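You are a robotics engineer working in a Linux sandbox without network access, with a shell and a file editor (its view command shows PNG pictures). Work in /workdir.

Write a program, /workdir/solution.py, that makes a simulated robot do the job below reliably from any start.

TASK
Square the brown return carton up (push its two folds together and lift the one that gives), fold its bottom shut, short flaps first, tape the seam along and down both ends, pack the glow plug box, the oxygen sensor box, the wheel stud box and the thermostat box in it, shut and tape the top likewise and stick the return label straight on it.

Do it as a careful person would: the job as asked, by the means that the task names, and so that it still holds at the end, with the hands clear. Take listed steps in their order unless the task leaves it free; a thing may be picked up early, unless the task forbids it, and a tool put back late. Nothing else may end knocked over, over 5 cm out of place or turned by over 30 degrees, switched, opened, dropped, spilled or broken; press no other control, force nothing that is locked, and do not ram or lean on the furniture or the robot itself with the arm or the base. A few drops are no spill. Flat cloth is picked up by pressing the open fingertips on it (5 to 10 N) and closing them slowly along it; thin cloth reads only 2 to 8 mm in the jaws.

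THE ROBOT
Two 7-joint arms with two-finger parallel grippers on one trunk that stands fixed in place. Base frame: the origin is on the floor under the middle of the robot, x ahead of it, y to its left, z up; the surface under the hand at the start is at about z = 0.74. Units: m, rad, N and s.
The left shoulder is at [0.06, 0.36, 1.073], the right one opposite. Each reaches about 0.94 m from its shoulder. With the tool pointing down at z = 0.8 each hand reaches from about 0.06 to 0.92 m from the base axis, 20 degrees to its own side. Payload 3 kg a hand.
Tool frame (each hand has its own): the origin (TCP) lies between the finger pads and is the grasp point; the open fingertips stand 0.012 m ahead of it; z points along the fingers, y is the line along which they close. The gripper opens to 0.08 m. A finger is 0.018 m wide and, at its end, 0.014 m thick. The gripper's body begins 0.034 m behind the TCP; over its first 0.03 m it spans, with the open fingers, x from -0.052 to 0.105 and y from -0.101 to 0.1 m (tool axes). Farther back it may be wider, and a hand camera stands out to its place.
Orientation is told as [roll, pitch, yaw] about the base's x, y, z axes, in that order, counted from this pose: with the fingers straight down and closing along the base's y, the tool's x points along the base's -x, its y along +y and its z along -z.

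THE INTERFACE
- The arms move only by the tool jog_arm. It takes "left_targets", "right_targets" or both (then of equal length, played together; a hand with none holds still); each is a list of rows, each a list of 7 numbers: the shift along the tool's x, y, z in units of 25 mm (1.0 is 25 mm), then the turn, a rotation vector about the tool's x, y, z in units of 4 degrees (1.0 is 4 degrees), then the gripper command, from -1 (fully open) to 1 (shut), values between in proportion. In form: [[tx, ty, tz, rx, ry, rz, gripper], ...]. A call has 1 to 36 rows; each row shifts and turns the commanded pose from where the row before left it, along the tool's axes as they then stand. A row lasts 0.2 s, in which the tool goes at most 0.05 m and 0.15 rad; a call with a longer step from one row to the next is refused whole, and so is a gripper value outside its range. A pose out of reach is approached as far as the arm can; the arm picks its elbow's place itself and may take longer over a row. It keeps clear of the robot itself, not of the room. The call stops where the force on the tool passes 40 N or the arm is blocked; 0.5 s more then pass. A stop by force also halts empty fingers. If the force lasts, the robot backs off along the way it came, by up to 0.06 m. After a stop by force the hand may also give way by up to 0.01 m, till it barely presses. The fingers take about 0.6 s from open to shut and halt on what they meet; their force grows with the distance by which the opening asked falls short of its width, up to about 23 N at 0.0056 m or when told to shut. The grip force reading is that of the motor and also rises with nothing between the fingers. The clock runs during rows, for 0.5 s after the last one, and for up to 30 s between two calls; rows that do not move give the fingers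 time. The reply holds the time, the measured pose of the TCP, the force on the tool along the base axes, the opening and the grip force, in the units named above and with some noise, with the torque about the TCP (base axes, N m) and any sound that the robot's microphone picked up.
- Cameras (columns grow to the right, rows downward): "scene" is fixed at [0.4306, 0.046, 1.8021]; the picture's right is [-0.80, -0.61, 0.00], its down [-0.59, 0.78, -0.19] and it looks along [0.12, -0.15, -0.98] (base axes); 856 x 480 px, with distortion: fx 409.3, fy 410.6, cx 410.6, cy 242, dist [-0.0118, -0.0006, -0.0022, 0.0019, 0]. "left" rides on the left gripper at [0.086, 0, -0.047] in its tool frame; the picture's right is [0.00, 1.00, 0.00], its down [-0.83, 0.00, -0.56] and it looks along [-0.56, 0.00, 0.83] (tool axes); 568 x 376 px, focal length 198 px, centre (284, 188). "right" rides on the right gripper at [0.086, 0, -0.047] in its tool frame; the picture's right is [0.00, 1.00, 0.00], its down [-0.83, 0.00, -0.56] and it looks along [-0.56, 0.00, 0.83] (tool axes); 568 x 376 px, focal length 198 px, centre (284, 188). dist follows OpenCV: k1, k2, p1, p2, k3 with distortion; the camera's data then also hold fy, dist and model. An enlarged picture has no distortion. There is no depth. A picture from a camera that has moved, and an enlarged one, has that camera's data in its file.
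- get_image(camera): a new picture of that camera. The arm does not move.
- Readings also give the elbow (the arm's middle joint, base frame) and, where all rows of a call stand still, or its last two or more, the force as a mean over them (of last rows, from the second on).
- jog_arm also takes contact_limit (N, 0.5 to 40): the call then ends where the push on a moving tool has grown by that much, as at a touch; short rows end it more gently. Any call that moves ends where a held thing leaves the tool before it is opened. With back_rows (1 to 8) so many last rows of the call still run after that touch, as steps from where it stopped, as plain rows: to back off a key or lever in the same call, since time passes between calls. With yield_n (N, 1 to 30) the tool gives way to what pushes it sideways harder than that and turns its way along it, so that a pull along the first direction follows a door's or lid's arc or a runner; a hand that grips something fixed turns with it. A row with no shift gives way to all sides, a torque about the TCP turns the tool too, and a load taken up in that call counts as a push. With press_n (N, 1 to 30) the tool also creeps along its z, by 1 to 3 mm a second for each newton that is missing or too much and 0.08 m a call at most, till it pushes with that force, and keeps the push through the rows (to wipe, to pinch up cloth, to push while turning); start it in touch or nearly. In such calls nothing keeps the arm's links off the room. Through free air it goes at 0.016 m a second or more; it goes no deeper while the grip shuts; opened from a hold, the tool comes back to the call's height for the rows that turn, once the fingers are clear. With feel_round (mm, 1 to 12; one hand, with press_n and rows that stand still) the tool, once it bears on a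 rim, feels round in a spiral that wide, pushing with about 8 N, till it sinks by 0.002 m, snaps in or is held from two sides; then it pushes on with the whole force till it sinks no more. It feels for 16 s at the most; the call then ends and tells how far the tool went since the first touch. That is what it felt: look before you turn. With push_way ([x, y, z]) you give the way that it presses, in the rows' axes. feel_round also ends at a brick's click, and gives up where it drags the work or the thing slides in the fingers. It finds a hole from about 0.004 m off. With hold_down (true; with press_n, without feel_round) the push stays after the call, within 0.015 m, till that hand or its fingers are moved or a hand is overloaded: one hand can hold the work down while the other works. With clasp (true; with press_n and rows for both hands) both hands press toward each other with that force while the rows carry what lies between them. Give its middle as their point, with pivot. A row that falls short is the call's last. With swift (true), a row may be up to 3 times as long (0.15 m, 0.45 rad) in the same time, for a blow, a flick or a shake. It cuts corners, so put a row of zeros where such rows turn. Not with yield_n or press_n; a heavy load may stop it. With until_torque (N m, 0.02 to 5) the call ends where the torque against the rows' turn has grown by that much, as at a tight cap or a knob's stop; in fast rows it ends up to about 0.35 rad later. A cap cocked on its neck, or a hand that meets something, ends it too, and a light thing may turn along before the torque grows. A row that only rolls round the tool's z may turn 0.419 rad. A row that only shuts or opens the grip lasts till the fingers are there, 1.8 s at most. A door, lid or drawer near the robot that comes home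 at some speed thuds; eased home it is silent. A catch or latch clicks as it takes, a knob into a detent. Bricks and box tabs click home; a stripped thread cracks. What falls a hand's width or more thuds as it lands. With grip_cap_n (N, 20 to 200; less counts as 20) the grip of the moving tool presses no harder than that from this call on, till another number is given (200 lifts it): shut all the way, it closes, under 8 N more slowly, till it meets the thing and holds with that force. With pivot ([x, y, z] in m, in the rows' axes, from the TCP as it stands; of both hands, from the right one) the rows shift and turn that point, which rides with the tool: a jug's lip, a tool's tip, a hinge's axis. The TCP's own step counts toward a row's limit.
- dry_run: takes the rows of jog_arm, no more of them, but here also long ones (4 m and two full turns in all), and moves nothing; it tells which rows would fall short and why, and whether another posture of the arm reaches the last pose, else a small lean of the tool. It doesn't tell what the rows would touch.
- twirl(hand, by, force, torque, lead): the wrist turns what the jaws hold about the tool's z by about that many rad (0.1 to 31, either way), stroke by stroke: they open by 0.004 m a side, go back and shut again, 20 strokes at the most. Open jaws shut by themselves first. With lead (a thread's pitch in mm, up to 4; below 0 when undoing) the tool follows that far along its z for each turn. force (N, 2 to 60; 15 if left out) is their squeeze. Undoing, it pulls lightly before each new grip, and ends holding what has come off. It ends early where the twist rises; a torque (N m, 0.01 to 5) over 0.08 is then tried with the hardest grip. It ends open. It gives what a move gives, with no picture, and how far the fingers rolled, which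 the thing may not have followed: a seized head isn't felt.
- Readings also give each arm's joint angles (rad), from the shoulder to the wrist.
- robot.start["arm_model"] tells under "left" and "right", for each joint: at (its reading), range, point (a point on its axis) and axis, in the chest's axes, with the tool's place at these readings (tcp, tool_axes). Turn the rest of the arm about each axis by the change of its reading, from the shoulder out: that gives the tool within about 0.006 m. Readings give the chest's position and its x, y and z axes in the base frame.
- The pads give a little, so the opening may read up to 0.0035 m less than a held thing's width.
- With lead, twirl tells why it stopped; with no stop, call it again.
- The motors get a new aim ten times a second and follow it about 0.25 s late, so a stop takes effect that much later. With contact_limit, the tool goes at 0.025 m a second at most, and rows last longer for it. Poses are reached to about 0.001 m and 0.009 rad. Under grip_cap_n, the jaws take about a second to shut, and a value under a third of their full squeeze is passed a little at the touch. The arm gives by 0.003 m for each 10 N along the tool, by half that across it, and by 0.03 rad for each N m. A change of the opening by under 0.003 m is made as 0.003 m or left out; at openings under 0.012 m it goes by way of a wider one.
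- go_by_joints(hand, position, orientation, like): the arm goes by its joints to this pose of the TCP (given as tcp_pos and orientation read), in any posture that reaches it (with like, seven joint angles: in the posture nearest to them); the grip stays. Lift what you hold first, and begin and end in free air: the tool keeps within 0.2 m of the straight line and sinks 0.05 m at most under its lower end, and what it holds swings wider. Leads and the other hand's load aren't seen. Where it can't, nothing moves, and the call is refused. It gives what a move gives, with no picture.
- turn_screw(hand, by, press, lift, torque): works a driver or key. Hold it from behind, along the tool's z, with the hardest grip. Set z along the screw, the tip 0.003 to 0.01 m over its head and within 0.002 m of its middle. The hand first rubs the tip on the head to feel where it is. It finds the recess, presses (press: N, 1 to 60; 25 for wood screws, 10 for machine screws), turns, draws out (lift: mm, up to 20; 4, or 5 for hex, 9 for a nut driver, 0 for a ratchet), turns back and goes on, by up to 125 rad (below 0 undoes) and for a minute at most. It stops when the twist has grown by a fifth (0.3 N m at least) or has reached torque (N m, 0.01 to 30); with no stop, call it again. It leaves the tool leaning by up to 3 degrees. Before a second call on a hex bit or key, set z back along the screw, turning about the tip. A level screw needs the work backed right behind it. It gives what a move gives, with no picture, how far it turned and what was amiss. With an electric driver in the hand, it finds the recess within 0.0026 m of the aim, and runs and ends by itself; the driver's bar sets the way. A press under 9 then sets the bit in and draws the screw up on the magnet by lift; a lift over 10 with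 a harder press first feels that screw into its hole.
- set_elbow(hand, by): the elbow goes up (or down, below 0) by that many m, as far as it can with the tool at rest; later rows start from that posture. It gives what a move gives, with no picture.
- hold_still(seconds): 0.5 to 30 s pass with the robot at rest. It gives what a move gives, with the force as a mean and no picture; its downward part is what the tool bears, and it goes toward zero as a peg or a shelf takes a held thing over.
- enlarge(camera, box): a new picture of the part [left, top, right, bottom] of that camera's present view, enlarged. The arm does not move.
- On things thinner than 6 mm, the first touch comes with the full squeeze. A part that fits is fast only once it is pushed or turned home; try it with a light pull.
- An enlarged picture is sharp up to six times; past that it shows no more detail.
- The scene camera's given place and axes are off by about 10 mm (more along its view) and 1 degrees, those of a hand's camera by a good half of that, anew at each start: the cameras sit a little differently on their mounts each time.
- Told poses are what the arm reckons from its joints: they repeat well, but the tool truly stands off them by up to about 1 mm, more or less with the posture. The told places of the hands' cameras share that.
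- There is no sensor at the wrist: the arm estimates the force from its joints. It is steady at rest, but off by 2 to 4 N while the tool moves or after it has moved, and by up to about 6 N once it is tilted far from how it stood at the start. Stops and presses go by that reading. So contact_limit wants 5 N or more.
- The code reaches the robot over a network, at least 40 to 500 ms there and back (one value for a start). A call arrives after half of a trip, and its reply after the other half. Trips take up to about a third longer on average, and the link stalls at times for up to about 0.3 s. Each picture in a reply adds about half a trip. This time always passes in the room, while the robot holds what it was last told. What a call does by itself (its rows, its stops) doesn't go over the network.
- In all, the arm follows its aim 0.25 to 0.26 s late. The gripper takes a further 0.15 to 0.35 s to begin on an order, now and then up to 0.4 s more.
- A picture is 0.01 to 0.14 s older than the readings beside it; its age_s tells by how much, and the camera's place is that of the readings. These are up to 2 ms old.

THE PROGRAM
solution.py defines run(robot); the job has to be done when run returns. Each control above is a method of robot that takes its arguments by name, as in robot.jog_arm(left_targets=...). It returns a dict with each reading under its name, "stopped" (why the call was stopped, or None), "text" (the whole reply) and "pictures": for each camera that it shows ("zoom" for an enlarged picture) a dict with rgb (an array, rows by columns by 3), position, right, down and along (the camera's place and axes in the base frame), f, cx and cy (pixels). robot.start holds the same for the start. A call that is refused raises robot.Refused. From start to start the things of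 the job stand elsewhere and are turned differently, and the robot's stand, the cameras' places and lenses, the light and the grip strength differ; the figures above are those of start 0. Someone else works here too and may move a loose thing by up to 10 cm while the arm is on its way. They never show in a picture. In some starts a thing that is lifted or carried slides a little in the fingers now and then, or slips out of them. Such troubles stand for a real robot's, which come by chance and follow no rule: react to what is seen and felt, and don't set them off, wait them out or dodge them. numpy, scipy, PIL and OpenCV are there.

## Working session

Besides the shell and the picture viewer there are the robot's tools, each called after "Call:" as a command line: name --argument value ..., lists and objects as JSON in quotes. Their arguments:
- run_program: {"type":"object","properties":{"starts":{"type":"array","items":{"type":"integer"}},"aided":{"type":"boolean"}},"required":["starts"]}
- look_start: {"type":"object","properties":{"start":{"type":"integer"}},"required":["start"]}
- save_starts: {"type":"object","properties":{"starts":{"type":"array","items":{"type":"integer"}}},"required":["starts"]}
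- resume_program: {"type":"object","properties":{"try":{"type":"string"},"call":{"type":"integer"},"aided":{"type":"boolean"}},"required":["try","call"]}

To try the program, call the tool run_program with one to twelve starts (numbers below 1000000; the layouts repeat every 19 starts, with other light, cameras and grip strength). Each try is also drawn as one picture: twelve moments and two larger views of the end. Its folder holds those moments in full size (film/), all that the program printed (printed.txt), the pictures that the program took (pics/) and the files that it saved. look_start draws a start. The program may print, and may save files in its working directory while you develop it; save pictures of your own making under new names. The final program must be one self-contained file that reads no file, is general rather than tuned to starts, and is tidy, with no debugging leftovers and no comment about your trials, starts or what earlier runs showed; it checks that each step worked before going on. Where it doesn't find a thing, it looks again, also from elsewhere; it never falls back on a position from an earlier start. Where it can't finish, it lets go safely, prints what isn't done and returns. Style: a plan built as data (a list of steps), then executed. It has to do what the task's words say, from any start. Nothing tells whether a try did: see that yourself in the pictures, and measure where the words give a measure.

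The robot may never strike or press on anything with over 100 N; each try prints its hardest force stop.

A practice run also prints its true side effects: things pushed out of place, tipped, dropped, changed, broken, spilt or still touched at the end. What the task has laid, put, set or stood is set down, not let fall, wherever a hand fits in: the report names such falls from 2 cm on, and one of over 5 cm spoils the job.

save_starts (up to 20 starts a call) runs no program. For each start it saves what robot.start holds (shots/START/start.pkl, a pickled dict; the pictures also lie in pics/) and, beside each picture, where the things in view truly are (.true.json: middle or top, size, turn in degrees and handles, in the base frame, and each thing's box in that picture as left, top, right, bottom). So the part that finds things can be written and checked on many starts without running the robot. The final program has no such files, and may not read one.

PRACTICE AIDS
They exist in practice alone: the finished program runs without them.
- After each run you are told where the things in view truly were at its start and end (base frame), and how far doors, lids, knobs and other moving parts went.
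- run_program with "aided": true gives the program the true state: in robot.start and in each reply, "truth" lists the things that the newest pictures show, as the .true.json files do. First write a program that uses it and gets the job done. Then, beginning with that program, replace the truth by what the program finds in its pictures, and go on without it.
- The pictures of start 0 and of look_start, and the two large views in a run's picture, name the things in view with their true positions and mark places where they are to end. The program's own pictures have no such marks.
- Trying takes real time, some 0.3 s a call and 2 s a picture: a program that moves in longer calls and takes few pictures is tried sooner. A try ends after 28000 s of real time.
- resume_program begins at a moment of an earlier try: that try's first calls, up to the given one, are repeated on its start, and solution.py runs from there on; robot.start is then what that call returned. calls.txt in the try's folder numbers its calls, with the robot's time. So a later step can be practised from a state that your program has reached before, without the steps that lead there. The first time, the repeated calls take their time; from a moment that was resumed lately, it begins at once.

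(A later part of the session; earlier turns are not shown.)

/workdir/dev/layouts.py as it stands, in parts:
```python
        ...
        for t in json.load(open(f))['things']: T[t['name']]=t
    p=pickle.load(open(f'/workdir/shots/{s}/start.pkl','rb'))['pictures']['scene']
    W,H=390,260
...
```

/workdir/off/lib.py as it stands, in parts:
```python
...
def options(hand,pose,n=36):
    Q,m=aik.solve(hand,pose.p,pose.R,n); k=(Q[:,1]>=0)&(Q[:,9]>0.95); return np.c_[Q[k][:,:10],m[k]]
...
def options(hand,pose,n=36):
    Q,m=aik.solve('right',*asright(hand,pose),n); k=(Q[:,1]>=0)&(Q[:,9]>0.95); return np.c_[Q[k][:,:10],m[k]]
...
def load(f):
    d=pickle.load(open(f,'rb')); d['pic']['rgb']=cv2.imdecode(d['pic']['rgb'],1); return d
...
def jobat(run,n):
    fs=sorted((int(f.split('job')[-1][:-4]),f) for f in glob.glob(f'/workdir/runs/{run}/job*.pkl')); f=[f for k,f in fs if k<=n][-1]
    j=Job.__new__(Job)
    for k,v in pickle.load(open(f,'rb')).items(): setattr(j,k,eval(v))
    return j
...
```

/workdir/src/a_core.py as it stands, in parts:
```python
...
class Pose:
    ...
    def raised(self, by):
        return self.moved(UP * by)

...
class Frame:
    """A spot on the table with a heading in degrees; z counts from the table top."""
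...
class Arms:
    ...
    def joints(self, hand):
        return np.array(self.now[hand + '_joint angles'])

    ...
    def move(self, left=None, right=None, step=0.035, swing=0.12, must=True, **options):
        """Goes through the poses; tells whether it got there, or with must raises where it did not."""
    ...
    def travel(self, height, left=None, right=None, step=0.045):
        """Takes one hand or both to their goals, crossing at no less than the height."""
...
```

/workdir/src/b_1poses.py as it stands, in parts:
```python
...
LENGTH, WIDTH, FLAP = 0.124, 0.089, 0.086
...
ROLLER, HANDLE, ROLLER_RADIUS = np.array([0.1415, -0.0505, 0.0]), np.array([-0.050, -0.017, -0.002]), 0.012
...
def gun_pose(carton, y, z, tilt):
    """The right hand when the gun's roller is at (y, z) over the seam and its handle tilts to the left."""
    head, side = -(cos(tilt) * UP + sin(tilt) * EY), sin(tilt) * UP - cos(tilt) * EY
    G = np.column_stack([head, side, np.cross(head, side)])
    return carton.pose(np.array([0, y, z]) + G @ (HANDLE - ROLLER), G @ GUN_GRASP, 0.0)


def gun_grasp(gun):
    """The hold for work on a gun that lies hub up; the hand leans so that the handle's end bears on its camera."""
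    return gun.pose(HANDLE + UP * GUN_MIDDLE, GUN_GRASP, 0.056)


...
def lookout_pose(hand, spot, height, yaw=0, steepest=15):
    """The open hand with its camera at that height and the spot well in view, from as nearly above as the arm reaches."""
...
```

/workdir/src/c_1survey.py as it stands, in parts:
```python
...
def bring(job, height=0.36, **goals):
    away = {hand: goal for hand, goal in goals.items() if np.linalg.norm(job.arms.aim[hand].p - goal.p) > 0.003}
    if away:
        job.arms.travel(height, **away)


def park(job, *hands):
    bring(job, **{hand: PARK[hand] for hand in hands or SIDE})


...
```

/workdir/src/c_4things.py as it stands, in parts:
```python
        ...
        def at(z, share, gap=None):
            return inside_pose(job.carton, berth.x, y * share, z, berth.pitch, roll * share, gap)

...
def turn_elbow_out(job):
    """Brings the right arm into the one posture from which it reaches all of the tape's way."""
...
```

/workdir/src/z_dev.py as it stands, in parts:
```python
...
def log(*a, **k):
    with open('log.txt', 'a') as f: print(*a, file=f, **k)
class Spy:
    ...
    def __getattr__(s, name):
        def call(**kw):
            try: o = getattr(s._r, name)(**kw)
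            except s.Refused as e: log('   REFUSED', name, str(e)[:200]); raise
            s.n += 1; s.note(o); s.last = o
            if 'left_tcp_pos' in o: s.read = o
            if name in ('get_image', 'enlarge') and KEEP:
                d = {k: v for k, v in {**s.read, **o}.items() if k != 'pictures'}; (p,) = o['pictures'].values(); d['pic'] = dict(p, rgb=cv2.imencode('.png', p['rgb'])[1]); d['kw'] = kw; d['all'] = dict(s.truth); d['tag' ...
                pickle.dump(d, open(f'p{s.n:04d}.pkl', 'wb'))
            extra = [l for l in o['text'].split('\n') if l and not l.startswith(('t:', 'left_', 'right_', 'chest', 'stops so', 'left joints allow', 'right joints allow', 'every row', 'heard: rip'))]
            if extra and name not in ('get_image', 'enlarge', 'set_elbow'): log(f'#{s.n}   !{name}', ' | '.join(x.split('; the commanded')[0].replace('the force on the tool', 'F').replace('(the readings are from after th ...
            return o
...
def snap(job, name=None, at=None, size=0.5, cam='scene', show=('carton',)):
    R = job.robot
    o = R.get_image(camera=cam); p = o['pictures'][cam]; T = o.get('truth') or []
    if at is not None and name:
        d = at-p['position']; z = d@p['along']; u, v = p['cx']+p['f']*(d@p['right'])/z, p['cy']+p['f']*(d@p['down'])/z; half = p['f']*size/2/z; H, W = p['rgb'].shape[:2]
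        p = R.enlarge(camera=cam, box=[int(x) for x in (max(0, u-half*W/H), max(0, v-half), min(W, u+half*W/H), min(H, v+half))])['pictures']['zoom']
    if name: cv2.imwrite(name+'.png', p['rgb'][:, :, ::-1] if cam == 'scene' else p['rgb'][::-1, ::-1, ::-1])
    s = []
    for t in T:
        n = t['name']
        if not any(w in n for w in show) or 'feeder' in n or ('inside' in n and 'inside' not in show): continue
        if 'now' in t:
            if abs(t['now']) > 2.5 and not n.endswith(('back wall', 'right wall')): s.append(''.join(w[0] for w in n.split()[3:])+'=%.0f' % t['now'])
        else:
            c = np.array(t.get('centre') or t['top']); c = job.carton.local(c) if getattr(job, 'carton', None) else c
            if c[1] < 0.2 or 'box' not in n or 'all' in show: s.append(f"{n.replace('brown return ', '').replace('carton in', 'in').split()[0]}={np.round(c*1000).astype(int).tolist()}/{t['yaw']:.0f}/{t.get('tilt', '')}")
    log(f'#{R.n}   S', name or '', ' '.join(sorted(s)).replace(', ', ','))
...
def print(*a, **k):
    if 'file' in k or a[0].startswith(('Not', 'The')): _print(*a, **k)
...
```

```bash
cd /workdir
for r in runs/099*; do echo ${r: -3} $(grep -h "^station" $r/log.txt | cut -c1-24) $(grep -h "beside" $r/log.txt | sed 's/.*@@//;s/, /,/g'); done; python3 - <<'E'
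exec(open('/workdir/off/lib.py').read())
for r in sorted(glob.glob('/workdir/runs/09[89]*')):
    j=jobat(r.split('/')[-1],100); print(r[-12:],np.round(j.gun.o[:2],2),round(j.gun.yaw),end='; ')
E
```

```text
159 station [ 0.555 -0.225] [-2.0,1.7,1.2,2.3,-1.0,0.1,-3.2] [-2.0,1.7,1.3,2.2,-0.9,0.1,-3.2] [-2.0,1.7,1.3,2.2,-0.9,0.1,-3.3]
160 station [ 0.645 -0.15 ] [-1.6,1.6,1.2,1.8,-2.3,-0.2,-1.6]
161 station [ 0.565 -0.2 ] [-1.9,1.7,1.2,2.2,-1.0,0.1,-3.2] [-1.9,1.7,1.2,2.2,-1.1,0.1,-3.1]
162 station [ 0.625 -0.162] [-1.7,1.7,1.2,2.0,-1.3,-0.0,-2.8] [-1.7,1.5,1.2,1.9,-2.2,-0.2,-1.7]
163 station [ 0.535 -0.238] [-2.1,1.7,1.2,2.3,-1.1,0.1,-3.1] [-2.1,1.7,1.2,2.3,-1.1,0.1,-3.0] [-2.1,1.7,1.2,2.3,-1.1,0.1,-3.1] [-2.2,1.7,1.2,2.3,-1.3,0.1,-2.9]
171 station [ 0.565 -0.225] [-1.9,1.7,1.3,2.2,-0.9,0.1,-3.2] [-1.9,1.7,1.3,2.2,-0.8,0.1,-3.3]
172 station [ 0.625 -0.162] [-1.5,1.5,1.1,1.7,-2.2,-0.4,-1.6] [-1.6,1.5,1.2,1.8,-2.5,-0.3,-1.5] [-1.7,1.6,1.2,1.8,-2.6,-0.2,-1.3]
173 station [ 0.575 -0.212] [-1.9,1.7,1.3,2.2,-0.9,0.1,-3.2] [-1.6,1.2,0.9,2.1,-1.7,-0.6,-2.1] [-1.6,1.2,0.9,2.0,-1.7,-0.6,-2.1]
174 station [ 0.555 -0.2 ] [-1.9,1.7,1.2,2.3,-1.1,0.0,-3.1] [-2.0,1.7,1.2,2.3,-1.2,0.0,-3.0]
175 station [ 0.585 -0.2 ] [-1.8,1.7,1.3,2.2,-0.9,0.1,-3.2] [-1.8,1.7,1.3,2.2,-0.9,0.1,-3.2]
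176 station [ 0.575 -0.2 ] [-1.8,1.7,1.3,2.2,-1.0,0.1,-3.2] [-1.9,1.7,1.2,2.2,-1.0,0.1,-3.2]
177 station [ 0.485 -0.238] [-2.3,1.7,1.2,2.5,-1.0,0.2,-3.2] [-2.3,1.7,1.2,2.5,-1.1,0.1,-3.2]
098_start141 [ 0.76 -0.53] 12; 098_start145 [ 0.75 -0.6 ] 30; 098_start146 [ 0.7  -0.56] -17; 098_start154 [ 0.63 -0.54] -4; 098_start158 [ 0.47 -0.59] 6; 099_start159 [ 0.61 -0.6 ] 5; 099_start160 [ 0.76 -0.53] 12; 099_start161 [ 0.61 -0.54] 5; 099_start162 [ 0.85 -0.61] 0; 099_start163 [ 0.63 -0.51] 32; 099_start171 [ 0.62 -0.59] 6; 099_start172 [ 0.71 -0.49] 5; 099_start173 [ 0.63 -0.54] -4; 099_start174 [ 0.68 -0.66] 28; 099_start175 [ 0.69 -0.63] 7; 099_start176 [ 0.73 -0.57] 9; 099_start177 [ 0.46 -0.59] 6; 
```

```bash
cd /workdir; python3 - <<'E'
exec(open('/workdir/off/lib.py').read())
for xy,yaw in (((0.485,-0.238),1),((0.565,-0.2),7),((0.645,-0.15),7)):
    c=Frame(xy,yaw); print(xy)
    o=options('right',gun_pose(c,-0.226,0.08,-50),48)
    for q in o:
        if q[0]<-0.9 and q[4]<0 and 0<q[2]: print('  ',q[:7],'elbow z %.2f m %.2f'%(q[9],q[10]))
for r in ('099_start159','099_start163','099_start172','099_start177'):
    for f in sorted(glob.glob(f'/workdir/runs/{r}/p0*.pkl')):
        d=pickle.load(open(f,'rb'))
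        if d['tag']=='held' and d['kw']['camera']=='right' or d['kw']['camera']=='scene' and 'tape' in d['tag'] and 'box' not in d['kw']: print(r[-3:],f[-8:-4],d['tag'],np.round(d['right_joint angles'],1),np.round(d['right_elbow'],2))
E
grep -n "#5[3-9][0-9]\|wall d\|seam" runs/099_start172/log.txt | cut -c1-170 | sed -n 4,22p
```

```text
(0.485, -0.238)
   [-1.95  1.17  0.9   2.23 -1.87 -0.56 -2.07] elbow z 1.15 m 0.02
   [-2.02  1.26  0.96  2.2  -2.04 -0.47 -1.94] elbow z 1.12 m 0.11
   [-2.05  1.32  1.01  2.17 -2.18 -0.43 -1.82] elbow z 1.11 m 0.15
   [-2.07  1.36  1.04  2.15 -2.31 -0.4  -1.7 ] elbow z 1.10 m 0.18
   [-2.08  1.39  1.08  2.12 -2.44 -0.38 -1.58] elbow z 1.09 m 0.20
   [-2.09  1.42  1.11  2.1  -2.56 -0.36 -1.46] elbow z 1.08 m 0.22
   [-2.1   1.45  1.15  2.09 -2.68 -0.35 -1.33] elbow z 1.08 m 0.18
   [-2.11  1.47  1.18  2.08 -2.8  -0.35 -1.21] elbow z 1.07 m 0.06
   [-2.34  1.55  1.18  2.6  -0.61 -0.   -3.53] elbow z 1.05 m 0.12
   [-2.34  1.57  1.16  2.58 -0.76  0.02 -3.41] elbow z 1.04 m 0.16
   [-2.35  1.61  1.14  2.55 -0.92  0.05 -3.28] elbow z 1.03 m 0.12
   [-2.38  1.67  1.13  2.53 -1.08  0.1  -3.16] elbow z 1.01 m 0.06
(0.565, -0.2)
   [-1.6   1.24  0.91  1.95 -1.85 -0.53 -1.94] elbow z 1.13 m 0.05
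   [-1.65  1.33  0.99  1.92 -2.03 -0.45 -1.82] elbow z 1.11 m 0.13
   [-1.68  1.38  1.04  1.89 -2.18 -0.41 -1.7 ] elbow z 1.09 m 0.17
   [-1.7   1.42  1.08  1.86 -2.32 -0.38 -1.58] elbow z 1.08 m 0.20
   [-1.71  1.45  1.12  1.84 -2.45 -0.37 -1.46] elbow z 1.08 m 0.21
   [-1.71  1.47  1.15  1.82 -2.58 -0.36 -1.33] elbow z 1.07 m 0.22
   [-1.72  1.5   1.19  1.8  -2.71 -0.35 -1.21] elbow z 1.07 m 0.15
   [-1.73  1.52  1.22  1.79 -2.84 -0.34 -1.09] elbow z 1.06 m 0.02
   [-1.92  1.56  1.24  2.35 -0.5  -0.07 -3.53] elbow z 1.05 m 0.12
   [-1.92  1.58  1.22  2.33 -0.65 -0.05 -3.41] elbow z 1.04 m 0.15
   [-1.93  1.6   1.21  2.31 -0.79 -0.04 -3.28] elbow z 1.03 m 0.13
   [-1.93  1.64  1.2   2.29 -0.95 -0.01 -3.16] elbow z 1.02 m 0.09
   [-1.95  1.69  1.2   2.26 -1.11  0.03 -3.04] elbow z 1.01 m 0.04
(0.645, -0.15)
   [-1.5   1.46  1.07  1.86 -1.8  -0.29 -2.07] elbow z 1.07 m 0.27
   [-1.51  1.49  1.1   1.82 -1.94 -0.27 -1.94] elbow z 1.06 m 0.24
   [-1.51  1.5   1.11  1.79 -2.06 -0.26 -1.82] elbow z 1.06 m 0.23
   [-1.51  1.52  1.13  1.76 -2.19 -0.26 -1.7 ] elbow z 1.06 m 0.21
   [-1.51  1.53  1.15  1.73 -2.31 -0.25 -1.58] elbow z 1.05 m 0.20
   [-1.51  1.54  1.18  1.71 -2.43 -0.25 -1.46] elbow z 1.05 m 0.19
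   [-1.5   1.55  1.2   1.69 -2.56 -0.25 -1.33] elbow z 1.05 m 0.18
   [-1.5   1.56  1.23  1.67 -2.68 -0.25 -1.21] elbow z 1.05 m 0.17
   [-1.5   1.56  1.25  1.66 -2.8  -0.25 -1.09] elbow z 1.05 m 0.06
   [-1.62  1.54  1.25  2.2  -0.4  -0.2  -3.53] elbow z 1.06 m 0.12
   [-1.62  1.54  1.23  2.18 -0.53 -0.2  -3.41] elbow z 1.05 m 0.19
   [-1.61  1.54  1.21  2.16 -0.66 -0.2  -3.28] elbow z 1.05 m 0.19
   [-1.61  1.54  1.19  2.14 -0.79 -0.2  -3.16] elbow z 1.05 m 0.19
   [-1.6   1.54  1.17  2.12 -0.91 -0.19 -3.04] elbow z 1.05 m 0.19
   [-1.6   1.54  1.16  2.09 -1.04 -0.19 -2.92] elbow z 1.05 m 0.19
   [-1.6   1.55  1.15  2.06 -1.17 -0.18 -2.8 ] elbow z 1.04 m 0.18
   [-1.6   1.57  1.15  2.03 -1.31 -0.16 -2.67] elbow z 1.04 m 0.16
   [-1.62  1.64  1.18  1.99 -1.48 -0.11 -2.55] elbow z 1.02 m 0.09
159 0232 held [-1.7  1.2  1.   1.9 -2.1 -0.5 -1.7] [ 0.1  -0.68  1.13]
159 0543 held [-1.6  1.3  1.   1.8 -2.2 -0.6 -1.6] [ 0.12 -0.68  1.13]
159 0591 tape the top [ 0.1  1.   1.   2.1 -2.3  1.9 -2. ] [ 0.34 -0.26  1.21]
159 0651 held [-1.6  1.2  1.   1.8 -2.1 -0.6 -1.6] [ 0.12 -0.68  1.13]
163 0194 held [-1.8  1.2  1.   2.  -2.1 -0.5 -1.8] [ 0.05 -0.68  1.13]
163 0500 held [-1.8  1.2  1.   2.  -2.  -0.5 -1.8] [ 0.05 -0.68  1.13]
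163 0549 tape the top [ 0.1  1.   1.   2.  -2.3  1.9 -2. ] [ 0.35 -0.26  1.2 ]
163 0608 held [-1.8  1.2  1.   2.  -2.  -0.5 -1.8] [ 0.05 -0.68  1.13]
163 0659 tape the top [ 0.1  1.1  1.   2.  -2.3  1.9 -2. ] [ 0.35 -0.26  1.19]
163 0731 held [-1.9  1.3  1.   2.1 -2.  -0.4 -1.9] [ 0.03 -0.68  1.12]
172 0194 held [-1.4  1.3  1.   1.8 -1.8 -0.5 -1.9] [ 0.17 -0.66  1.12]
172 0531 held [-1.6  1.4  1.1  1.9 -1.9 -0.3 -2. ] [ 0.14 -0.68  1.09]
172 0560 tape the top [-1.4  1.   1.6  2.4 -2.6  0.8 -1.5] [ 0.17 -0.6   1.26]
172 0637 held [-1.7  1.5  1.2  2.  -2.  -0.2 -2. ] [ 0.09 -0.68  1.06]
177 0196 tape the bottom [-2.   1.3  1.4  2.3 -1.7 -0.  -2.2] [ 0.02 -0.68  1.14]
177 0354 tape the bottom [-0.9 -1.   0.4  2.8  0.3  1.3  0.6] [-0.05 -0.16  1.31]
177 0357 tape the bottom [-0.7  0.2  0.4  2.1  0.6  0.4 -0.9] [ 0.18 -0.42  1.37]
177 0417 held [-2.   1.2  1.   2.1 -2.1 -0.5 -1.8] [ 0.01 -0.68  1.14]
32:  wall d=2.5 F=4.8 True
91:  wall d=17.5 F=5.9 False
93:#561   S trouble559 bbf=90 btf=90 carton=[88,14,52]/-81/90 fbf=90 ftf=90 glow=[5,86,21]/-171/0 lbf=90 ltf=90 lw=89 oxygen=[-1,-64,30]/-170/0 red=[2,-149,207]/-91/88 th
95:#570   !jog_arm heard: snap
96:#572   !jog_arm stopped in row 6 (right hand): F changed by as much as was asked
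97:#572 t=936 set down | r e=[0,0,0] F=[-2,2,-2] g=21.9/33 @@ [-1.4, 1.4, 1.2, 2.0, -1.7, 0.8, 0.5]
98:#583   top folded: [-11.  82.] -8 skew 1 err [ 1. -2.] 0.7 | btf=47 ftf=52 ltf=88 lw=89 rtf=88 fits ['*0.970', '0.950']
99:#589   MOVED carton [  4 -66   0] 8
100:#595   top folded: [-16.   3.] -2 skew 3 err [ 1. -2.] -0.7 | btf=47 ftf=50 ltf=88 lw=89 rtf=88 fits ['*0.972']
106:  wall d=5.0 F=6.3 True
107:  seam z=-0.6 F=8.9 True  seam z=-0.6 F=8.8 True  seam z=-0.7 F=8.0 True
108:  seam z=0.1 F=11.4 True  seam z=0.8 F=7.9 True  seam z=0.5 F=9.5 True
110:  wall d=2.5 F=4.5 True
```

```bash
cd /workdir/src; python3 - <<'E'
import pickle
ids={s:tuple(pickle.load(open(f'/workdir/shots/{s}/start.pkl','rb'))['pictures']['scene']['position'][:2]) for s in range(19)}
open('/workdir/src/tid.py','w').write('IDS = %r\ndef start_id(job): p = job.robot.start["pictures"]["scene"]["position"][:2]; return min(IDS, key=lambda s: np.abs(np.subtract(IDS[s], p)).sum())\n'%{k:tuple(round(float(x),4) for x in v) for k,v in ids.items()})
E
cat > t7.py <<'E'
def script(job):
    arms = job.arms; wall = LENGTH + ROLLER_RADIUS; v = [1, 8, 10, 13, 5].index(start_id(job)); log('variant', v)
    park(job, 'left')
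    for c, g in ((Frame((0.485, -0.238), 1), Frame((0.46, -0.59), 6)), (Frame((0.555, -0.2), 7), Frame((0.68, -0.66), 28)), (Frame((0.575, -0.22), 7), Frame((0.63, -0.54), -17)), (Frame((0.635, -0.16), 7), Frame((0.8, -0.61), 0))):
        turn_elbow_out(job)
        bring(job, right=lookout_pose('right', g.at(-0.02, 0), 0.27, g.yaw, 0))
        arms.move(right=[gun_grasp(g).raised(0.09), gun_grasp(g).raised(0.056)])
        if v == 3: arms.now = job.robot.set_elbow(hand='right', by=0.08)
        q0 = np.round(arms.joints('right'), 1), round(arms.now['right_elbow'][2], 2)
        via = [(-wall - 0.09, 0.08, -25), (-wall - 0.06, 0.13, -25), (-wall - 0.1, 0.06, -5), (-wall - 0.09, 0.08, -50), (-wall - 0.09, 0.13, -50)][v]
        arms.travel(0.085, right=gun_pose(c, *via), step=0.03)
        q1 = np.round(arms.joints('right'), 1)
        arms.move(right=gun_pose(c, -wall - 0.04, 0.073, -50), step=0.02, swing=0.07, must=False)
        log(*q0, q1, np.round(arms.joints('right'), 1))
        arms.move(right=gun_pose(c, -0.2, 0.2, 0), must=False)
E
./B tid.py t7.py
```

```text
(no output)
```

Call:
run_program --starts '[1,8,10,13,5]' --aided true

```text
start 1: the program ran to its end; ended at 159 s after 69 calls; force stops 0; side effects: none; picture: runs/100_start1/film.png
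truly, at the start (base frame, m): brown return carton middle [0.7, -0.065, 0.742], turned -90.0 degrees; glow plug box middle [0.552, 0.184, 0.754], turned 175.0 degrees; brown return carton inside top [0.655, -0.065, 0.828], turned -90.0 degrees; oxygen sensor box middle [0.688, 0.144, 0.762], turned -120.0 degrees; wheel stud box middle [0.594, 0.322, 0.76], turned -155.0 degrees; thermostat box middle [0.68, 0.349, 0.765], turned -151.0 degrees; return label middle [0.805, 0.195, 0.815], turned -90.0 degrees; brown return carton back bottom flap middle [0.606, -0.235, 0.752], turned to 0.0 degrees (shut 90.0, open 0.0); brown return carton back wall middle [0.7, -0.235, 0.752], turned to 178.0 degrees (shut 90.0, open 0.0); brown return carton front bottom flap middle [0.606, -0.065, 0.742], turned to 0.0 degrees (shut 90.0, open 0.0); brown return carton left bottom flap middle [0.61, -0.03, 0.749], turned to 0.0 degrees (shut 90.0, open 0.0); brown return carton back top flap middle [0.794, -0.235, 0.752], turned to 0.0 degrees (shut 90.0, open 0.0); brown return carton left wall middle [0.7, -0.03, 0.749], turned to 2.0 degrees (shut 90.0, open 0.0); brown return carton front top flap middle [0.794, -0.065, 0.742], turned to 0.0 degrees (shut 90.0, open 0.0); brown return carton left top flap middle [0.79, -0.03, 0.749], turned to 0.0 degrees (shut 90.0, open 0.0); red tape gun middle [0.714, -0.488, 0.769], turned 5.0 degrees
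truly, at the end (base frame, m): brown return carton middle [0.7, -0.065, 0.742], turned -90.0 degrees; glow plug box middle [0.552, 0.184, 0.754], turned 175.0 degrees; brown return carton inside top [0.655, -0.065, 0.828], turned -90.0 degrees; oxygen sensor box middle [0.688, 0.144, 0.762], turned -120.0 degrees; wheel stud box middle [0.594, 0.322, 0.76], turned -155.0 degrees; thermostat box middle [0.68, 0.349, 0.765], turned -151.0 degrees; return label middle [0.805, 0.195, 0.815], turned -90.0 degrees; red tape gun middle [0.714, -0.488, 0.769], turned 5.0 degrees; brown return carton back wall middle [0.7, -0.235, 0.752], turned to 178.0 degrees (shut 90.0, open 0.0); brown return carton back bottom flap middle [0.606, -0.235, 0.752], turned to 0.0 degrees (shut 90.0, open 0.0); brown return carton back top flap middle [0.794, -0.235, 0.752], turned to 0.0 degrees (shut 90.0, open 0.0)
truly, parts that move: brown return carton back bottom flap turns from 90 (shut) to 0 (open) degrees: 0 at the start, 0 to 0 on the way, 0 at the end; brown return carton back wall turns from 90 (shut) to 0 (open) degrees: 178 at the start, 178 to 178 on the way, 178 at the end; brown return carton front bottom flap turns from 90 (shut) to 0 (open) degrees: 0 at the start, 0 to 0 on the way, 0 at the end; brown return carton left bottom flap turns from 90 (shut) to 0 (open) degrees: 0 at the start, 0 to 0 on the way, 0 at the end; brown return carton back top flap turns from 90 (shut) to 0 (open) degrees: 0 at the start, 0 to 0 on the way, 0 at the end; brown return carton left wall turns from 90 (shut) to 0 (open) degrees: 2 at the start, 2 to 2 on the way, 2 at the end; brown return carton front top flap turns from 90 (shut) to 0 (open) degrees: 0 at the start, 0 to 0 on the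 way, 0 at the end; brown return carton left top flap turns from 90 (shut) to 0 (open) degrees: 0 at the start, 0 to 0 on the way, 0 at the end

start 8: the program ran to its end; ended at 161 s after 69 calls; force stops 0; side effects: none; picture: runs/100_start8/film.png
truly, at the start (base frame, m): brown return carton middle [0.742, -0.166, 0.742], turned -93.0 degrees; glow plug box middle [0.603, 0.112, 0.754], turned -115.0 degrees; brown return carton inside top [0.698, -0.164, 0.828], turned -93.0 degrees; oxygen sensor box middle [0.635, 0.235, 0.762], turned -16.0 degrees; wheel stud box middle [0.738, 0.109, 0.76], turned 43.0 degrees; thermostat box middle [0.726, 0.011, 0.765], turned -116.0 degrees; return label middle [0.874, 0.045, 0.815], turned -105.0 degrees; brown return carton back bottom flap middle [0.64, -0.331, 0.752], turned to 0.0 degrees (shut 90.0, open 0.0); brown return carton front bottom flap middle [0.649, -0.161, 0.742], turned to 0.0 degrees (shut 90.0, open 0.0); brown return carton left bottom flap middle [0.654, -0.126, 0.749], turned to 0.0 degrees (shut 90.0, open 0.0); brown return carton back wall middle [0.734, -0.336, 0.752], turned to 178.0 degrees (shut 90.0, open 0.0); brown return carton left wall middle [0.744, -0.131, 0.749], turned to 2.0 degrees (shut 90.0, open 0.0); brown return carton back top flap middle [0.827, -0.341, 0.752], turned to 0.0 degrees (shut 90.0, open 0.0); label feeder middle [0.9, 0.039, 0.777], turned -105.0 degrees
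truly, at the end (base frame, m): brown return carton middle [0.742, -0.166, 0.742], turned -93.0 degrees; glow plug box middle [0.603, 0.112, 0.754], turned -115.0 degrees; brown return carton inside top [0.698, -0.164, 0.828], turned -93.0 degrees; oxygen sensor box middle [0.635, 0.235, 0.762], turned -16.0 degrees; wheel stud box middle [0.738, 0.109, 0.76], turned 43.0 degrees; thermostat box middle [0.726, 0.011, 0.765], turned -116.0 degrees; return label middle [0.874, 0.045, 0.815], turned -105.0 degrees; brown return carton back bottom flap middle [0.64, -0.331, 0.752], turned to 0.0 degrees (shut 90.0, open 0.0); brown return carton back wall middle [0.734, -0.336, 0.752], turned to 178.0 degrees (shut 90.0, open 0.0); red tape gun middle [0.757, -0.531, 0.769], turned 12.0 degrees; brown return carton back top flap middle [0.827, -0.341, 0.752], turned to 0.0 degrees (shut 90.0, open 0.0)
truly, parts that move: brown return carton back bottom flap turns from 90 (shut) to 0 (open) degrees: 0 at the start, 0 to 0 on the way, 0 at the end; brown return carton front bottom flap turns from 90 (shut) to 0 (open) degrees: 0 at the start, 0 to 0 on the way, 0 at the end; brown return carton left bottom flap turns from 90 (shut) to 0 (open) degrees: 0 at the start, 0 to 0 on the way, 0 at the end; brown return carton back wall turns from 90 (shut) to 0 (open) degrees: 178 at the start, 178 to 178 on the way, 178 at the end; brown return carton left wall turns from 90 (shut) to 0 (open) degrees: 2 at the start, 2 to 2 on the way, 2 at the end; brown return carton back top flap turns from 90 (shut) to 0 (open) degrees: 0 at the start, 0 to 0 on the way, 0 at the end; brown return carton front top flap turns from 90 (shut) to 0 (open) degrees: 0 at the start, 0 to 0 on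 the way, 0 at the end; brown return carton left top flap turns from 90 (shut) to 0 (open) degrees: 0 at the start, 0 to 0 on the way, 0 at the end

start 10: the program ran to its end; ended at 187 s after 69 calls; force stops 0; side effects: none; picture: runs/100_start10/film.png
truly, at the start (base frame, m): brown return carton middle [0.69, -0.203, 0.742], turned -74.0 degrees; glow plug box middle [0.593, 0.064, 0.754], turned -88.0 degrees; brown return carton inside top [0.647, -0.216, 0.828], turned -74.0 degrees; oxygen sensor box middle [0.706, 0.0, 0.762], turned 163.0 degrees; wheel stud box middle [0.717, 0.092, 0.76], turned 92.0 degrees; thermostat box middle [0.681, 0.289, 0.765], turned 15.0 degrees; return label middle [0.83, 0.093, 0.815], turned -88.0 degrees; brown return carton front bottom flap middle [0.6, -0.23, 0.742], turned to 0.0 degrees (shut 90.0, open 0.0); brown return carton left bottom flap middle [0.593, -0.195, 0.749], turned to 0.0 degrees (shut 90.0, open 0.0); brown return carton back bottom flap middle [0.648, -0.393, 0.752], turned to 0.0 degrees (shut 90.0, open 0.0); brown return carton left wall middle [0.68, -0.169, 0.749], turned to 2.0 degrees (shut 90.0, open 0.0); brown return carton back wall middle [0.738, -0.366, 0.752], turned to 178.0 degrees (shut 90.0, open 0.0); label feeder middle [0.856, 0.094, 0.777], turned -88.0 degrees; brown return carton left top flap middle [0.766, -0.144, 0.749], turned to 0.0 degrees (shut 90.0, open 0.0); brown return carton front top flap middle [0.78, -0.177, 0.742], turned to 0.0 degrees (shut 90.0, open 0.0); brown return carton back top flap middle [0.828, -0.34, 0.752], turned to 0.0 degrees (shut 90.0, open 0.0)
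truly, at the end (base frame, m): brown return carton middle [0.69, -0.203, 0.742], turned -74.0 degrees; glow plug box middle [0.593, 0.064, 0.754], turned -88.0 degrees; brown return carton inside top [0.647, -0.216, 0.828], turned -74.0 degrees; oxygen sensor box middle [0.706, 0.0, 0.762], turned 163.0 degrees; wheel stud box middle [0.717, 0.092, 0.76], turned 92.0 degrees; thermostat box middle [0.681, 0.289, 0.765], turned 15.0 degrees; return label middle [0.83, 0.093, 0.815], turned -88.0 degrees; brown return carton back bottom flap middle [0.648, -0.393, 0.752], turned to 0.0 degrees (shut 90.0, open 0.0); brown return carton back wall middle [0.738, -0.366, 0.752], turned to 178.0 degrees (shut 90.0, open 0.0); brown return carton back top flap middle [0.828, -0.34, 0.752], turned to 0.0 degrees (shut 90.0, open 0.0); brown return carton front bottom flap middle [0.6, -0.23, 0.742], turned to 0.0 degrees (shut 90.0, open 0.0); brown return carton left bottom flap middle [0.593, -0.195, 0.749], turned to 0.0 degrees (shut 90.0, open 0.0); brown return carton left wall middle [0.68, -0.169, 0.749], turned to 2.0 degrees (shut 90.0, open 0.0)
truly, parts that move: brown return carton front bottom flap turns from 90 (shut) to 0 (open) degrees: 0 at the start, 0 to 0 on the way, 0 at the end; brown return carton left bottom flap turns from 90 (shut) to 0 (open) degrees: 0 at the start, 0 to 0 on the way, 0 at the end; brown return carton back bottom flap turns from 90 (shut) to 0 (open) degrees: 0 at the start, 0 to 0 on the way, 0 at the end; brown return carton left wall turns from 90 (shut) to 0 (open) degrees: 2 at the start, 2 to 2 on the way, 2 at the end; brown return carton back wall turns from 90 (shut) to 0 (open) degrees: 178 at the start, 178 to 178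 on the way, 178 at the end; brown return carton left top flap turns from 90 (shut) to 0 (open) degrees: 0 at the start, 0 to 0 on the way, 0 at the end; brown return carton front top flap turns from 90 (shut) to 0 (open) degrees: 0 at the start, 0 to 0 on the way, 0 at the end; brown return carton back top flap turns from 90 (shut) to 0 (open) degrees: 0 at the start, 0 to 0 on the way, 0 at the end

start 13: the program ran to its end; ended at 161 s after 73 calls; force stops 0; side effects: none; picture: runs/100_start13/film.png
truly, at the start (base frame, m): brown return carton middle [0.702, -0.158, 0.742], turned -113.0 degrees; glow plug box middle [0.691, 0.306, 0.754], turned -58.0 degrees; brown return carton inside top [0.66, -0.141, 0.828], turned -113.0 degrees; oxygen sensor box middle [0.644, 0.052, 0.762], turned 179.0 degrees; wheel stud box middle [0.585, 0.16, 0.76], turned -109.0 degrees; thermostat box middle [0.715, 0.186, 0.765], turned -84.0 degrees; return label middle [0.851, 0.106, 0.815], turned -86.0 degrees; brown return carton back bottom flap middle [0.55, -0.279, 0.752], turned to 0.0 degrees (shut 90.0, open 0.0); brown return carton front bottom flap middle [0.615, -0.122, 0.742], turned to 0.0 degrees (shut 90.0, open 0.0); brown return carton left bottom flap middle [0.632, -0.091, 0.749], turned to 0.0 degrees (shut 90.0, open 0.0); brown return carton back wall middle [0.636, -0.315, 0.752], turned to 178.0 degrees (shut 90.0, open 0.0); brown return carton left wall middle [0.715, -0.126, 0.749], turned to 2.0 degrees (shut 90.0, open 0.0); brown return carton back top flap middle [0.723, -0.351, 0.752], turned to 0.0 degrees (shut 90.0, open 0.0); label feeder middle [0.877, 0.108, 0.777], turned -86.0 degrees; brown return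 carton front top flap middle [0.788, -0.194, 0.742], turned to 0.0 degrees (shut 90.0, open 0.0); brown return carton left top flap middle [0.798, -0.16, 0.749], turned to 0.0 degrees (shut 90.0, open 0.0)
truly, at the end (base frame, m): brown return carton middle [0.702, -0.158, 0.742], turned -113.0 degrees; glow plug box middle [0.691, 0.306, 0.754], turned -58.0 degrees; brown return carton inside top [0.66, -0.141, 0.828], turned -113.0 degrees; oxygen sensor box middle [0.644, 0.052, 0.762], turned 179.0 degrees; wheel stud box middle [0.585, 0.16, 0.76], turned -109.0 degrees; thermostat box middle [0.715, 0.186, 0.765], turned -84.0 degrees; return label middle [0.851, 0.106, 0.815], turned -86.0 degrees; brown return carton back top flap middle [0.723, -0.351, 0.752], turned to 0.0 degrees (shut 90.0, open 0.0); brown return carton back wall middle [0.636, -0.315, 0.752], turned to 178.0 degrees (shut 90.0, open 0.0); red tape gun middle [0.697, -0.565, 0.769], turned -17.0 degrees; brown return carton back bottom flap middle [0.55, -0.279, 0.752], turned to 0.0 degrees (shut 90.0, open 0.0)
truly, parts that move: brown return carton back bottom flap turns from 90 (shut) to 0 (open) degrees: 0 at the start, 0 to 0 on the way, 0 at the end; brown return carton front bottom flap turns from 90 (shut) to 0 (open) degrees: 0 at the start, 0 to 0 on the way, 0 at the end; brown return carton left bottom flap turns from 90 (shut) to 0 (open) degrees: 0 at the start, 0 to 0 on the way, 0 at the end; brown return carton back wall turns from 90 (shut) to 0 (open) degrees: 178 at the start, 178 to 178 on the way, 178 at the end; brown return carton left wall turns from 90 (shut) to 0 (open) degrees: 2 at the start, 2 to 2 on the way, 2 at the end; brown return carton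 back top flap turns from 90 (shut) to 0 (open) degrees: 0 at the start, 0 to 0 on the way, 0 at the end; brown return carton front top flap turns from 90 (shut) to 0 (open) degrees: 0 at the start, 0 to 0 on the way, 0 at the end; brown return carton left top flap turns from 90 (shut) to 0 (open) degrees: 0 at the start, 0 to 0 on the way, 0 at the end

start 5: the program ran to its end; ended at 150 s after 69 calls; force stops 0; side effects: none; picture: runs/100_start5/film.png
truly, at the start (base frame, m): brown return carton middle [0.683, -0.201, 0.742], turned -89.0 degrees; glow plug box middle [0.507, 0.062, 0.754], turned 46.0 degrees; brown return carton inside top [0.638, -0.202, 0.828], turned -89.0 degrees; oxygen sensor box middle [0.744, -0.025, 0.762], turned -5.0 degrees; wheel stud box middle [0.539, 0.178, 0.76], turned -129.0 degrees; thermostat box middle [0.621, 0.009, 0.765], turned 96.0 degrees; return label middle [0.729, 0.139, 0.815], turned -117.0 degrees; brown return carton back bottom flap middle [0.593, -0.374, 0.752], turned to 0.0 degrees (shut 90.0, open 0.0); label feeder middle [0.752, 0.127, 0.777], turned -117.0 degrees; brown return carton back wall middle [0.687, -0.371, 0.752], turned to 178.0 degrees (shut 90.0, open 0.0); brown return carton front bottom flap middle [0.589, -0.204, 0.742], turned to 0.0 degrees (shut 90.0, open 0.0); brown return carton left bottom flap middle [0.592, -0.168, 0.749], turned to 0.0 degrees (shut 90.0, open 0.0); brown return carton left wall middle [0.682, -0.166, 0.749], turned to 2.0 degrees (shut 90.0, open 0.0); brown return carton back top flap middle [0.781, -0.369, 0.752], turned to 0.0 degrees (shut 90.0, open 0.0); brown return carton front top flap middle [0.777, -0.199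, 0.742], turned to 0.0 degrees (shut 90.0, open 0.0); brown return carton left top flap middle [0.772, -0.164, 0.749], turned to 0.0 degrees (shut 90.0, open 0.0)
truly, at the end (base frame, m): brown return carton middle [0.683, -0.201, 0.742], turned -89.0 degrees; glow plug box middle [0.507, 0.062, 0.754], turned 46.0 degrees; brown return carton inside top [0.638, -0.202, 0.828], turned -89.0 degrees; oxygen sensor box middle [0.744, -0.025, 0.762], turned -5.0 degrees; wheel stud box middle [0.539, 0.178, 0.76], turned -129.0 degrees; thermostat box middle [0.621, 0.009, 0.765], turned 96.0 degrees; return label middle [0.729, 0.139, 0.815], turned -117.0 degrees; brown return carton back wall middle [0.687, -0.371, 0.752], turned to 178.0 degrees (shut 90.0, open 0.0); brown return carton back bottom flap middle [0.593, -0.374, 0.752], turned to 0.0 degrees (shut 90.0, open 0.0); brown return carton back top flap middle [0.781, -0.369, 0.752], turned to 0.0 degrees (shut 90.0, open 0.0); red tape gun middle [0.727, -0.577, 0.769], turned 8.0 degrees; brown return carton front bottom flap middle [0.589, -0.204, 0.742], turned to 0.0 degrees (shut 90.0, open 0.0); brown return carton left wall middle [0.682, -0.166, 0.749], turned to 2.0 degrees (shut 90.0, open 0.0); brown return carton front top flap middle [0.777, -0.199, 0.742], turned to 0.0 degrees (shut 90.0, open 0.0); brown return carton left bottom flap middle [0.592, -0.168, 0.749], turned to 0.0 degrees (shut 90.0, open 0.0)
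truly, parts that move: brown return carton back bottom flap turns from 90 (shut) to 0 (open) degrees: 0 at the start, 0 to 0 on the way, 0 at the end; brown return carton back wall turns from 90 (shut) to 0 (open) degrees: 178 at the start, 178 to 178 on the way, 178 at the end; brown return carton front bottom flap turns from 90 (shut) to 0 (open) degrees: 0 at the start, 0 to 0 on the way, 0 at the end; brown return carton left bottom flap turns from 90 (shut) to 0 (open) degrees: 0 at the start, 0 to 0 on the way, 0 at the end; brown return carton left wall turns from 90 (shut) to 0 (open) degrees: 2 at the start, 2 to 2 on the way, 2 at the end; brown return carton back top flap turns from 90 (shut) to 0 (open) degrees: 0 at the start, 0 to 0 on the way, 0 at the end; brown return carton front top flap turns from 90 (shut) to 0 (open) degrees: 0 at the start, 0 to 0 on the way, 0 at the end; brown return carton left top flap turns from 90 (shut) to 0 (open) degrees: 0 at the start, 0 to 0 on the way, 0 at the end
```

```bash
cd /workdir; dev/LL | cut -c1-170
```

```text
##### 100_start1
variant 0
[-1.9  0.6  0.9  2.6 -1.2  0.1  0. ] 1.32 [-2.3  1.4  1.3  2.4 -2.6 -0.  -1.7] [-2.2  1.5  1.1  2.3 -2.4 -0.2 -1.7]
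[-1.4  1.   0.9  1.8 -0.8  0.6 -0.7] 1.2 [-1.9  1.4  1.3  2.2 -2.4  0.  -1.9] [-1.8  1.5  1.1  2.1 -2.2 -0.2 -1.8]
[-1.   0.5  0.5  2.3 -1.3  0.2  0.9] 1.31 [-1.8  1.3  1.3  2.  -2.8 -0.1 -1.4] [-1.7  1.5  1.1  1.9 -2.5 -0.3 -1.5]
[-1.   1.   0.7  1.6 -0.8  0.5  0.1] 1.19 [-1.6  1.4  1.3  2.  -2.7  0.1 -1.5] [-1.6  1.7  1.2  1.9 -2.5 -0.1 -1.5]
END 69 t=159
##### 100_start10
variant 2
[-1.9  0.6  0.9  2.6 -1.2  0.1  0. ] 1.32 [-2.3  1.3  1.4  2.6 -2.8  0.2 -1.7] [-2.2  1.5  1.1  2.3 -2.4 -0.2 -1.7]
[-1.4  1.   0.9  1.8 -0.8  0.6 -0.7] 1.2 [-1.9  1.3  1.4  2.4 -2.7  0.3 -1.8] [-1.8  1.5  1.1  2.  -2.4 -0.2 -1.7]
[-1.   0.5  0.5  2.3 -1.2  0.2  0.9] 1.31 [-1.8  1.2  1.4  2.2 -2.9  0.2 -1.5] [-1.7  1.5  1.1  1.9 -2.4 -0.3 -1.6]
[-1.   1.   0.7  1.6 -0.9  0.5  0.1] 1.19 [-1.6  1.2  1.4  2.2 -2.9  0.3 -1.4] [-1.6  1.6  1.2  1.8 -2.6 -0.1 -1.4]
END 69 t=187
##### 100_start13
variant 3
[-1.6  0.4  0.9  2.7  0.  -0.1 -0.9] 1.35 [-2.4  1.7  1.1  2.5 -1.1  0.1 -3.1] [-2.3  1.5  1.   2.6 -1.1 -0.2 -3.1]
#20   !dry_run right hand would fall short: row 2, 3, 4, 5, 6 (row 2: joint 1 at its end (1 is at the shoulder); short by 0.002 m and 0.122 rad; another posture of the ar
   by joints right
[-0.9  0.7  0.4  1.8  0.1  0.5 -1.3] 1.26 [-2.   1.6  1.2  2.3 -0.8 -0.  -3.3] [-1.9  1.5  1.1  2.4 -0.8 -0.2 -3.3]
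[-0.5  0.4  0.1  2.4 -0.6 -0.   0.4] 1.33 [-1.6  1.3  1.   1.8 -2.1 -0.5 -1.7] [-1.7  1.5  1.1  2.  -2.1 -0.3 -1.8]
[-0.7  0.8  0.4  1.7 -0.3  0.4 -0.3] 1.23 [-1.7  1.7  1.2  2.  -1.4 -0.1 -2.7] [-1.5  1.3  1.   2.1 -1.1 -0.5 -2.7]
END 73 t=161
##### 100_start5
variant 4
[-1.9  0.6  0.9  2.6 -1.2  0.1  0. ] 1.32 [-2.4  1.7  1.2  2.6 -1.2  0.2 -3. ] [-2.3  1.5  1.   2.6 -1.2 -0.1 -3. ]
#19   !dry_run right hand would fall short: row 2, 3, 4, 5, 6 (row 2: joint 1 at its end (1 is at the shoulder); short by 0.002 m and 0.122 rad; another posture of the ar
   by joints right
[-1.4  1.   0.9  1.8 -0.8  0.6 -0.7] 1.2 [-2.   1.6  1.3  2.3 -1.1  0.1 -2.9] [-1.9  1.5  1.1  2.4 -1.1 -0.2 -2.9]
[-1.   0.5  0.5  2.3 -1.2  0.2  0.9] 1.31 [-1.7  1.3  1.1  1.8 -2.5 -0.4 -1.3] [-1.7  1.5  1.2  1.9 -2.5 -0.3 -1.4]
[-1.   1.   0.7  1.6 -0.8  0.5  0.1] 1.19 [-1.7  1.6  1.3  2.1 -1.5 -0.  -2.5] [-1.5  1.3  1.   2.1 -1.1 -0.5 -2.7]
END 69 t=150
##### 100_start8
variant 1
[-1.9  0.6  0.9  2.6 -1.2  0.1  0. ] 1.31 [-2.3  1.3  1.5  2.5 -2.6  0.  -1.6] [-2.2  1.5  1.1  2.3 -2.5 -0.2 -1.6]
[-1.4  1.   0.9  1.8 -0.8  0.6 -0.7] 1.2 [-1.9  1.3  1.4  2.3 -2.4  0.1 -1.7] [-1.8  1.5  1.1  2.  -2.4 -0.2 -1.7]
[-1.   0.5  0.5  2.3 -1.2  0.2  0.9] 1.31 [-1.8  1.2  1.4  2.1 -2.7 -0.  -1.3] [-1.7  1.5  1.1  1.9 -2.4 -0.3 -1.6]
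[-1.   1.   0.7  1.6 -0.9  0.5  0.1] 1.19 [-1.6  1.2  1.4  2.1 -2.6  0.1 -1.4] [-1.6  1.7  1.2  1.9 -2.5 -0.1 -1.5]
END 69 t=161
```

```bash
cd /workdir; cat > dev/A <<'E'
#!/bin/bash
# A run call before after : log lines around a call number
f=$(ls -d /workdir/runs/*_start$1 | tail -1)/log.txt
n=$(awk -v c=$2 '{ if (match($0,/^#[0-9]+/)) { v=substr($0,2,RLENGTH-1)+0; if (v>=c) {print NR; exit} } }' $f)
echo "--- $1"; sed -n "$((n-${3:-4}>0?n-${3:-4}:1)),$((n+${4:-4}))p" $f | grep -v "^TROUBLE a" | sed 's/, /,/g' | cut -c1-${W:-210}
E
chmod +x dev/A; dev/A 161 278 4 4; dev/A 174 177 5 8; dev/A 174 578 3 6; dev/A 172 527 5 7
```

```text
--- 161
  heard  snap [1 1 1 1 1 1 1 1 1 1]
#255 t=408 set down | r e=[1,-2,1] F=[0,-2,-2] g=22.0/25 @@ [-1.6,1.1,1.0,2.2,-1.7,0.5,0.5]
#264   bottom taped: [-2. -3.] 3 skew -3 err [ 3. -2.] -0.1 | bbf=90 fbf=90 lbf=90 lw=88 rbf=90 fits ['0.975','*0.978','0.968','*0.975','0.966','*0.975']
== 8 lay the carton on its side RESUME 273 t=440.1
#278   !jog_arm left hand out of reach,approached as far as the arm can: row 2 (row 2: joint 1,7 at its end (1 is at the shoulder); short by 0.03 m and 0.0 rad)
#280   S trouble278 bbf=90 carton=[-89,2,136]/-80/90 fbf=90 lbf=90 lw=88 rbf=90
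#295   bottom taped: [-2. -3.] 3 skew -3 err [ 3. -2.] -0.2 | bbf=90 fbf=90 lbf=90 lw=88 rbf=90 fits ['*0.976','0.960']
#304 t=497 clasp | l e=[-1,5,0] F=[-4,12,0] g=30.0/0 | r e=[2,-5,0] F=[6,-14,3] g=30.4/1 @@ [0.6,0.5,0.0,2.3,2.3,1.2,-3.5] [-0.2,0.6,-0.2,2.0,1.2,1.8,-3.4]
--- 174
#136 t=167 press [0.014 0.009] | l e=[1,0,5] F=[-2,4,12] g=0.0 | r e=[1,0,5] F=[-4,2,11] g=0.0 @@ [0.4,1.2,0.5,1.3,-0.7,0.7,-3.1] [0.1,0.6,-0.3,2.2,0.3,0.4,-1.7]
[ 8  1 -8  0][ 8  1 -5  1][ 3 -1 -3  0][ 3 -1 -3  0][ 6  2 -5  0][ 8  4 -5  1][ 6  5 -4  0][ 2  2 -2  0][ 4  0 -4  0]#163 t=214 hook0.002 | l e=[1,1,-1] F=[2,2,-1] g=0.0 | r e=[1,-2,2] F=[-3,-2,8] g=0.0 @@ [0.2
#165 t=219 over | r e=[1,-1,-1] F=[0,1,3] g=0.0 @@ [0.5,0.2,-0.5,2.5,-0.5,0.5,-1.0]
#171   tube: [ -47. -130.] -9 skew 1 err [ 43. -10.] 0.3 | lw=88 fits ['*0.971']
== 4 stand it bottom up RESUME 174 t=238.1
#177   !jog_arm left hand out of reach,approached as far as the arm can: row 2 (row 2: the arm would meet the robot's body; short by 0.017 m and 0.087 rad)
#179   S trouble177 carton=[0,8,2]/-93/0 lw=88
#181   !jog_arm left hand out of reach,approached as far as the arm can: row 2 (row 2: the arm would meet the other arm; short by 0.017 m and 0.0 rad)
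#195   tube: [ -47. -131.] -10 skew 2 err [ 43. -11.] -0.3 | lw=88 fits ['*0.975','0.871']
#203 t=284 pinch | l e=[0,0,-1] F=[1,-2,-2] g=3.3/44 @@ [-0.9,-1.3,2.0,2.0,-0.5,0.3,-1.0]
#206 t=294 down | l e=[0,0,1] F=[-1,0,4] g=3.3/44 @@ [-1.9,-0.7,2.3,1.4,0.7,1.6,-2.7]
#215   bottom open: [3. 4.] 1 skew -7 err [ 0. -3.] -1.0 | lw=86 fits ['0.945','*0.990']
== 5 fold the short bottom flaps RESUME 218 t=314.5
--- 174
#561   one flap left: [-12.  12.] 0 skew 4 err [ 3. -3.] -0.7 | bbf=90 btf=-54 fbf=90 ftf=44 lbf=90 ltf=89 lw=88 rbf=90 rtf=85 fits ['0.972','*0.980','0.924','*0.969']
== 17 fold the near top flap RESUME 566 t=932.0
#574 t=953 near | l e=[4,1,5] F=[3,0,8] g=80.1 | r e=[2,0,8] F=[-3,-1,18] g=80.1 @@ [1.6,1.0,-1.0,1.7,-1.8,-0.4,1.6] [0.0,0.7,0.1,1.6,0.3,1.3,-1.6]
#578   !dry_run left hand would fall short: row 1,2,3,4,5,6 (row 1: joint 6,7 at its end (1 is at the shoulder); short by 0.075 m and 0.0 rad; another posture of the arm reaches the last pose)
#579   !dry_run left hand would fall short: row 1,2,3,4,5,6 (row 1: joint 6,7 at its end (1 is at the shoulder); short by 0.075 m and 0.0 rad; another posture of the arm reaches the last pose)
   by joints left
#580   !jog_arm left hand out of reach,approached as far as the arm can: row 2 (row 2: joint 6,7 at its end (1 is at the shoulder); short by 0.035 m and 0.017 rad)
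#585   top folded: [-13.  11.] 0 skew 3 err [ 2. -4.] -0.5 | btf=49 ftf=53 ltf=89 lw=88 rtf=89 fits ['*0.972','0.947']
== 18 tape the top RESUME 587 t=978.3
#602 t=1004 grip | r e=[0,0,0] F=[-1,2,1] g=22.0/44 @@ [-1.3,1.1,0.8,1.7,-0.8,0.6,-0.7]
--- 172
#493   top folded: [-8. 11.] 1 skew 3 err [ 1. -2.] -0.0 | btf=49 ftf=52 ltf=88 lw=89 rtf=88 fits ['*0.972','0.949']
== 18 tape the top RESUME 495 t=828.5
#512 t=857 grip | r e=[0,0,1] F=[1,0,4] g=21.9/34 @@ [-0.9,0.9,0.6,2.0,-1.1,0.3,0.4]
#524 t=874 hold | l e=[5,1,10] F=[-3,2,16] g=79.2 @@ [0.2,0.6,0.5,1.9,0.7,0.3,-1.6]
#526 t=878 beside | r e=[0,-1,0] F=[-4,2,-2] g=21.9/34 @@ [-1.6,1.5,1.2,1.8,-2.5,-0.3,-1.5]
#527   !dry_run right hand would fall short: row 4,5,6 (row 4: the arm would meet the other arm; short by 0.123 m and 0.0 rad; another posture of the arm reaches the last pose)
   posture
  wall d=17.5 F=5.9 False
TROUBLE there is nothing firm under the fingers
#561   S trouble559 bbf=90 btf=90 carton=[88,14,52]/-81/90 fbf=90 ftf=90 glow=[5,86,21]/-171/0 lbf=90 ltf=90 lw=89 oxygen=[-1,-64,30]/-170/0 red=[2,-149,207]/-91/88 thermostat=[47,15,28]/99/0 wheel=[-22,13,23]/
   astray {'left': array([-3.,-4.,-9.])}
#570   !jog_arm heard: snap
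#572   !jog_arm stopped in row 6 (right hand): F changed by as much as was asked
```

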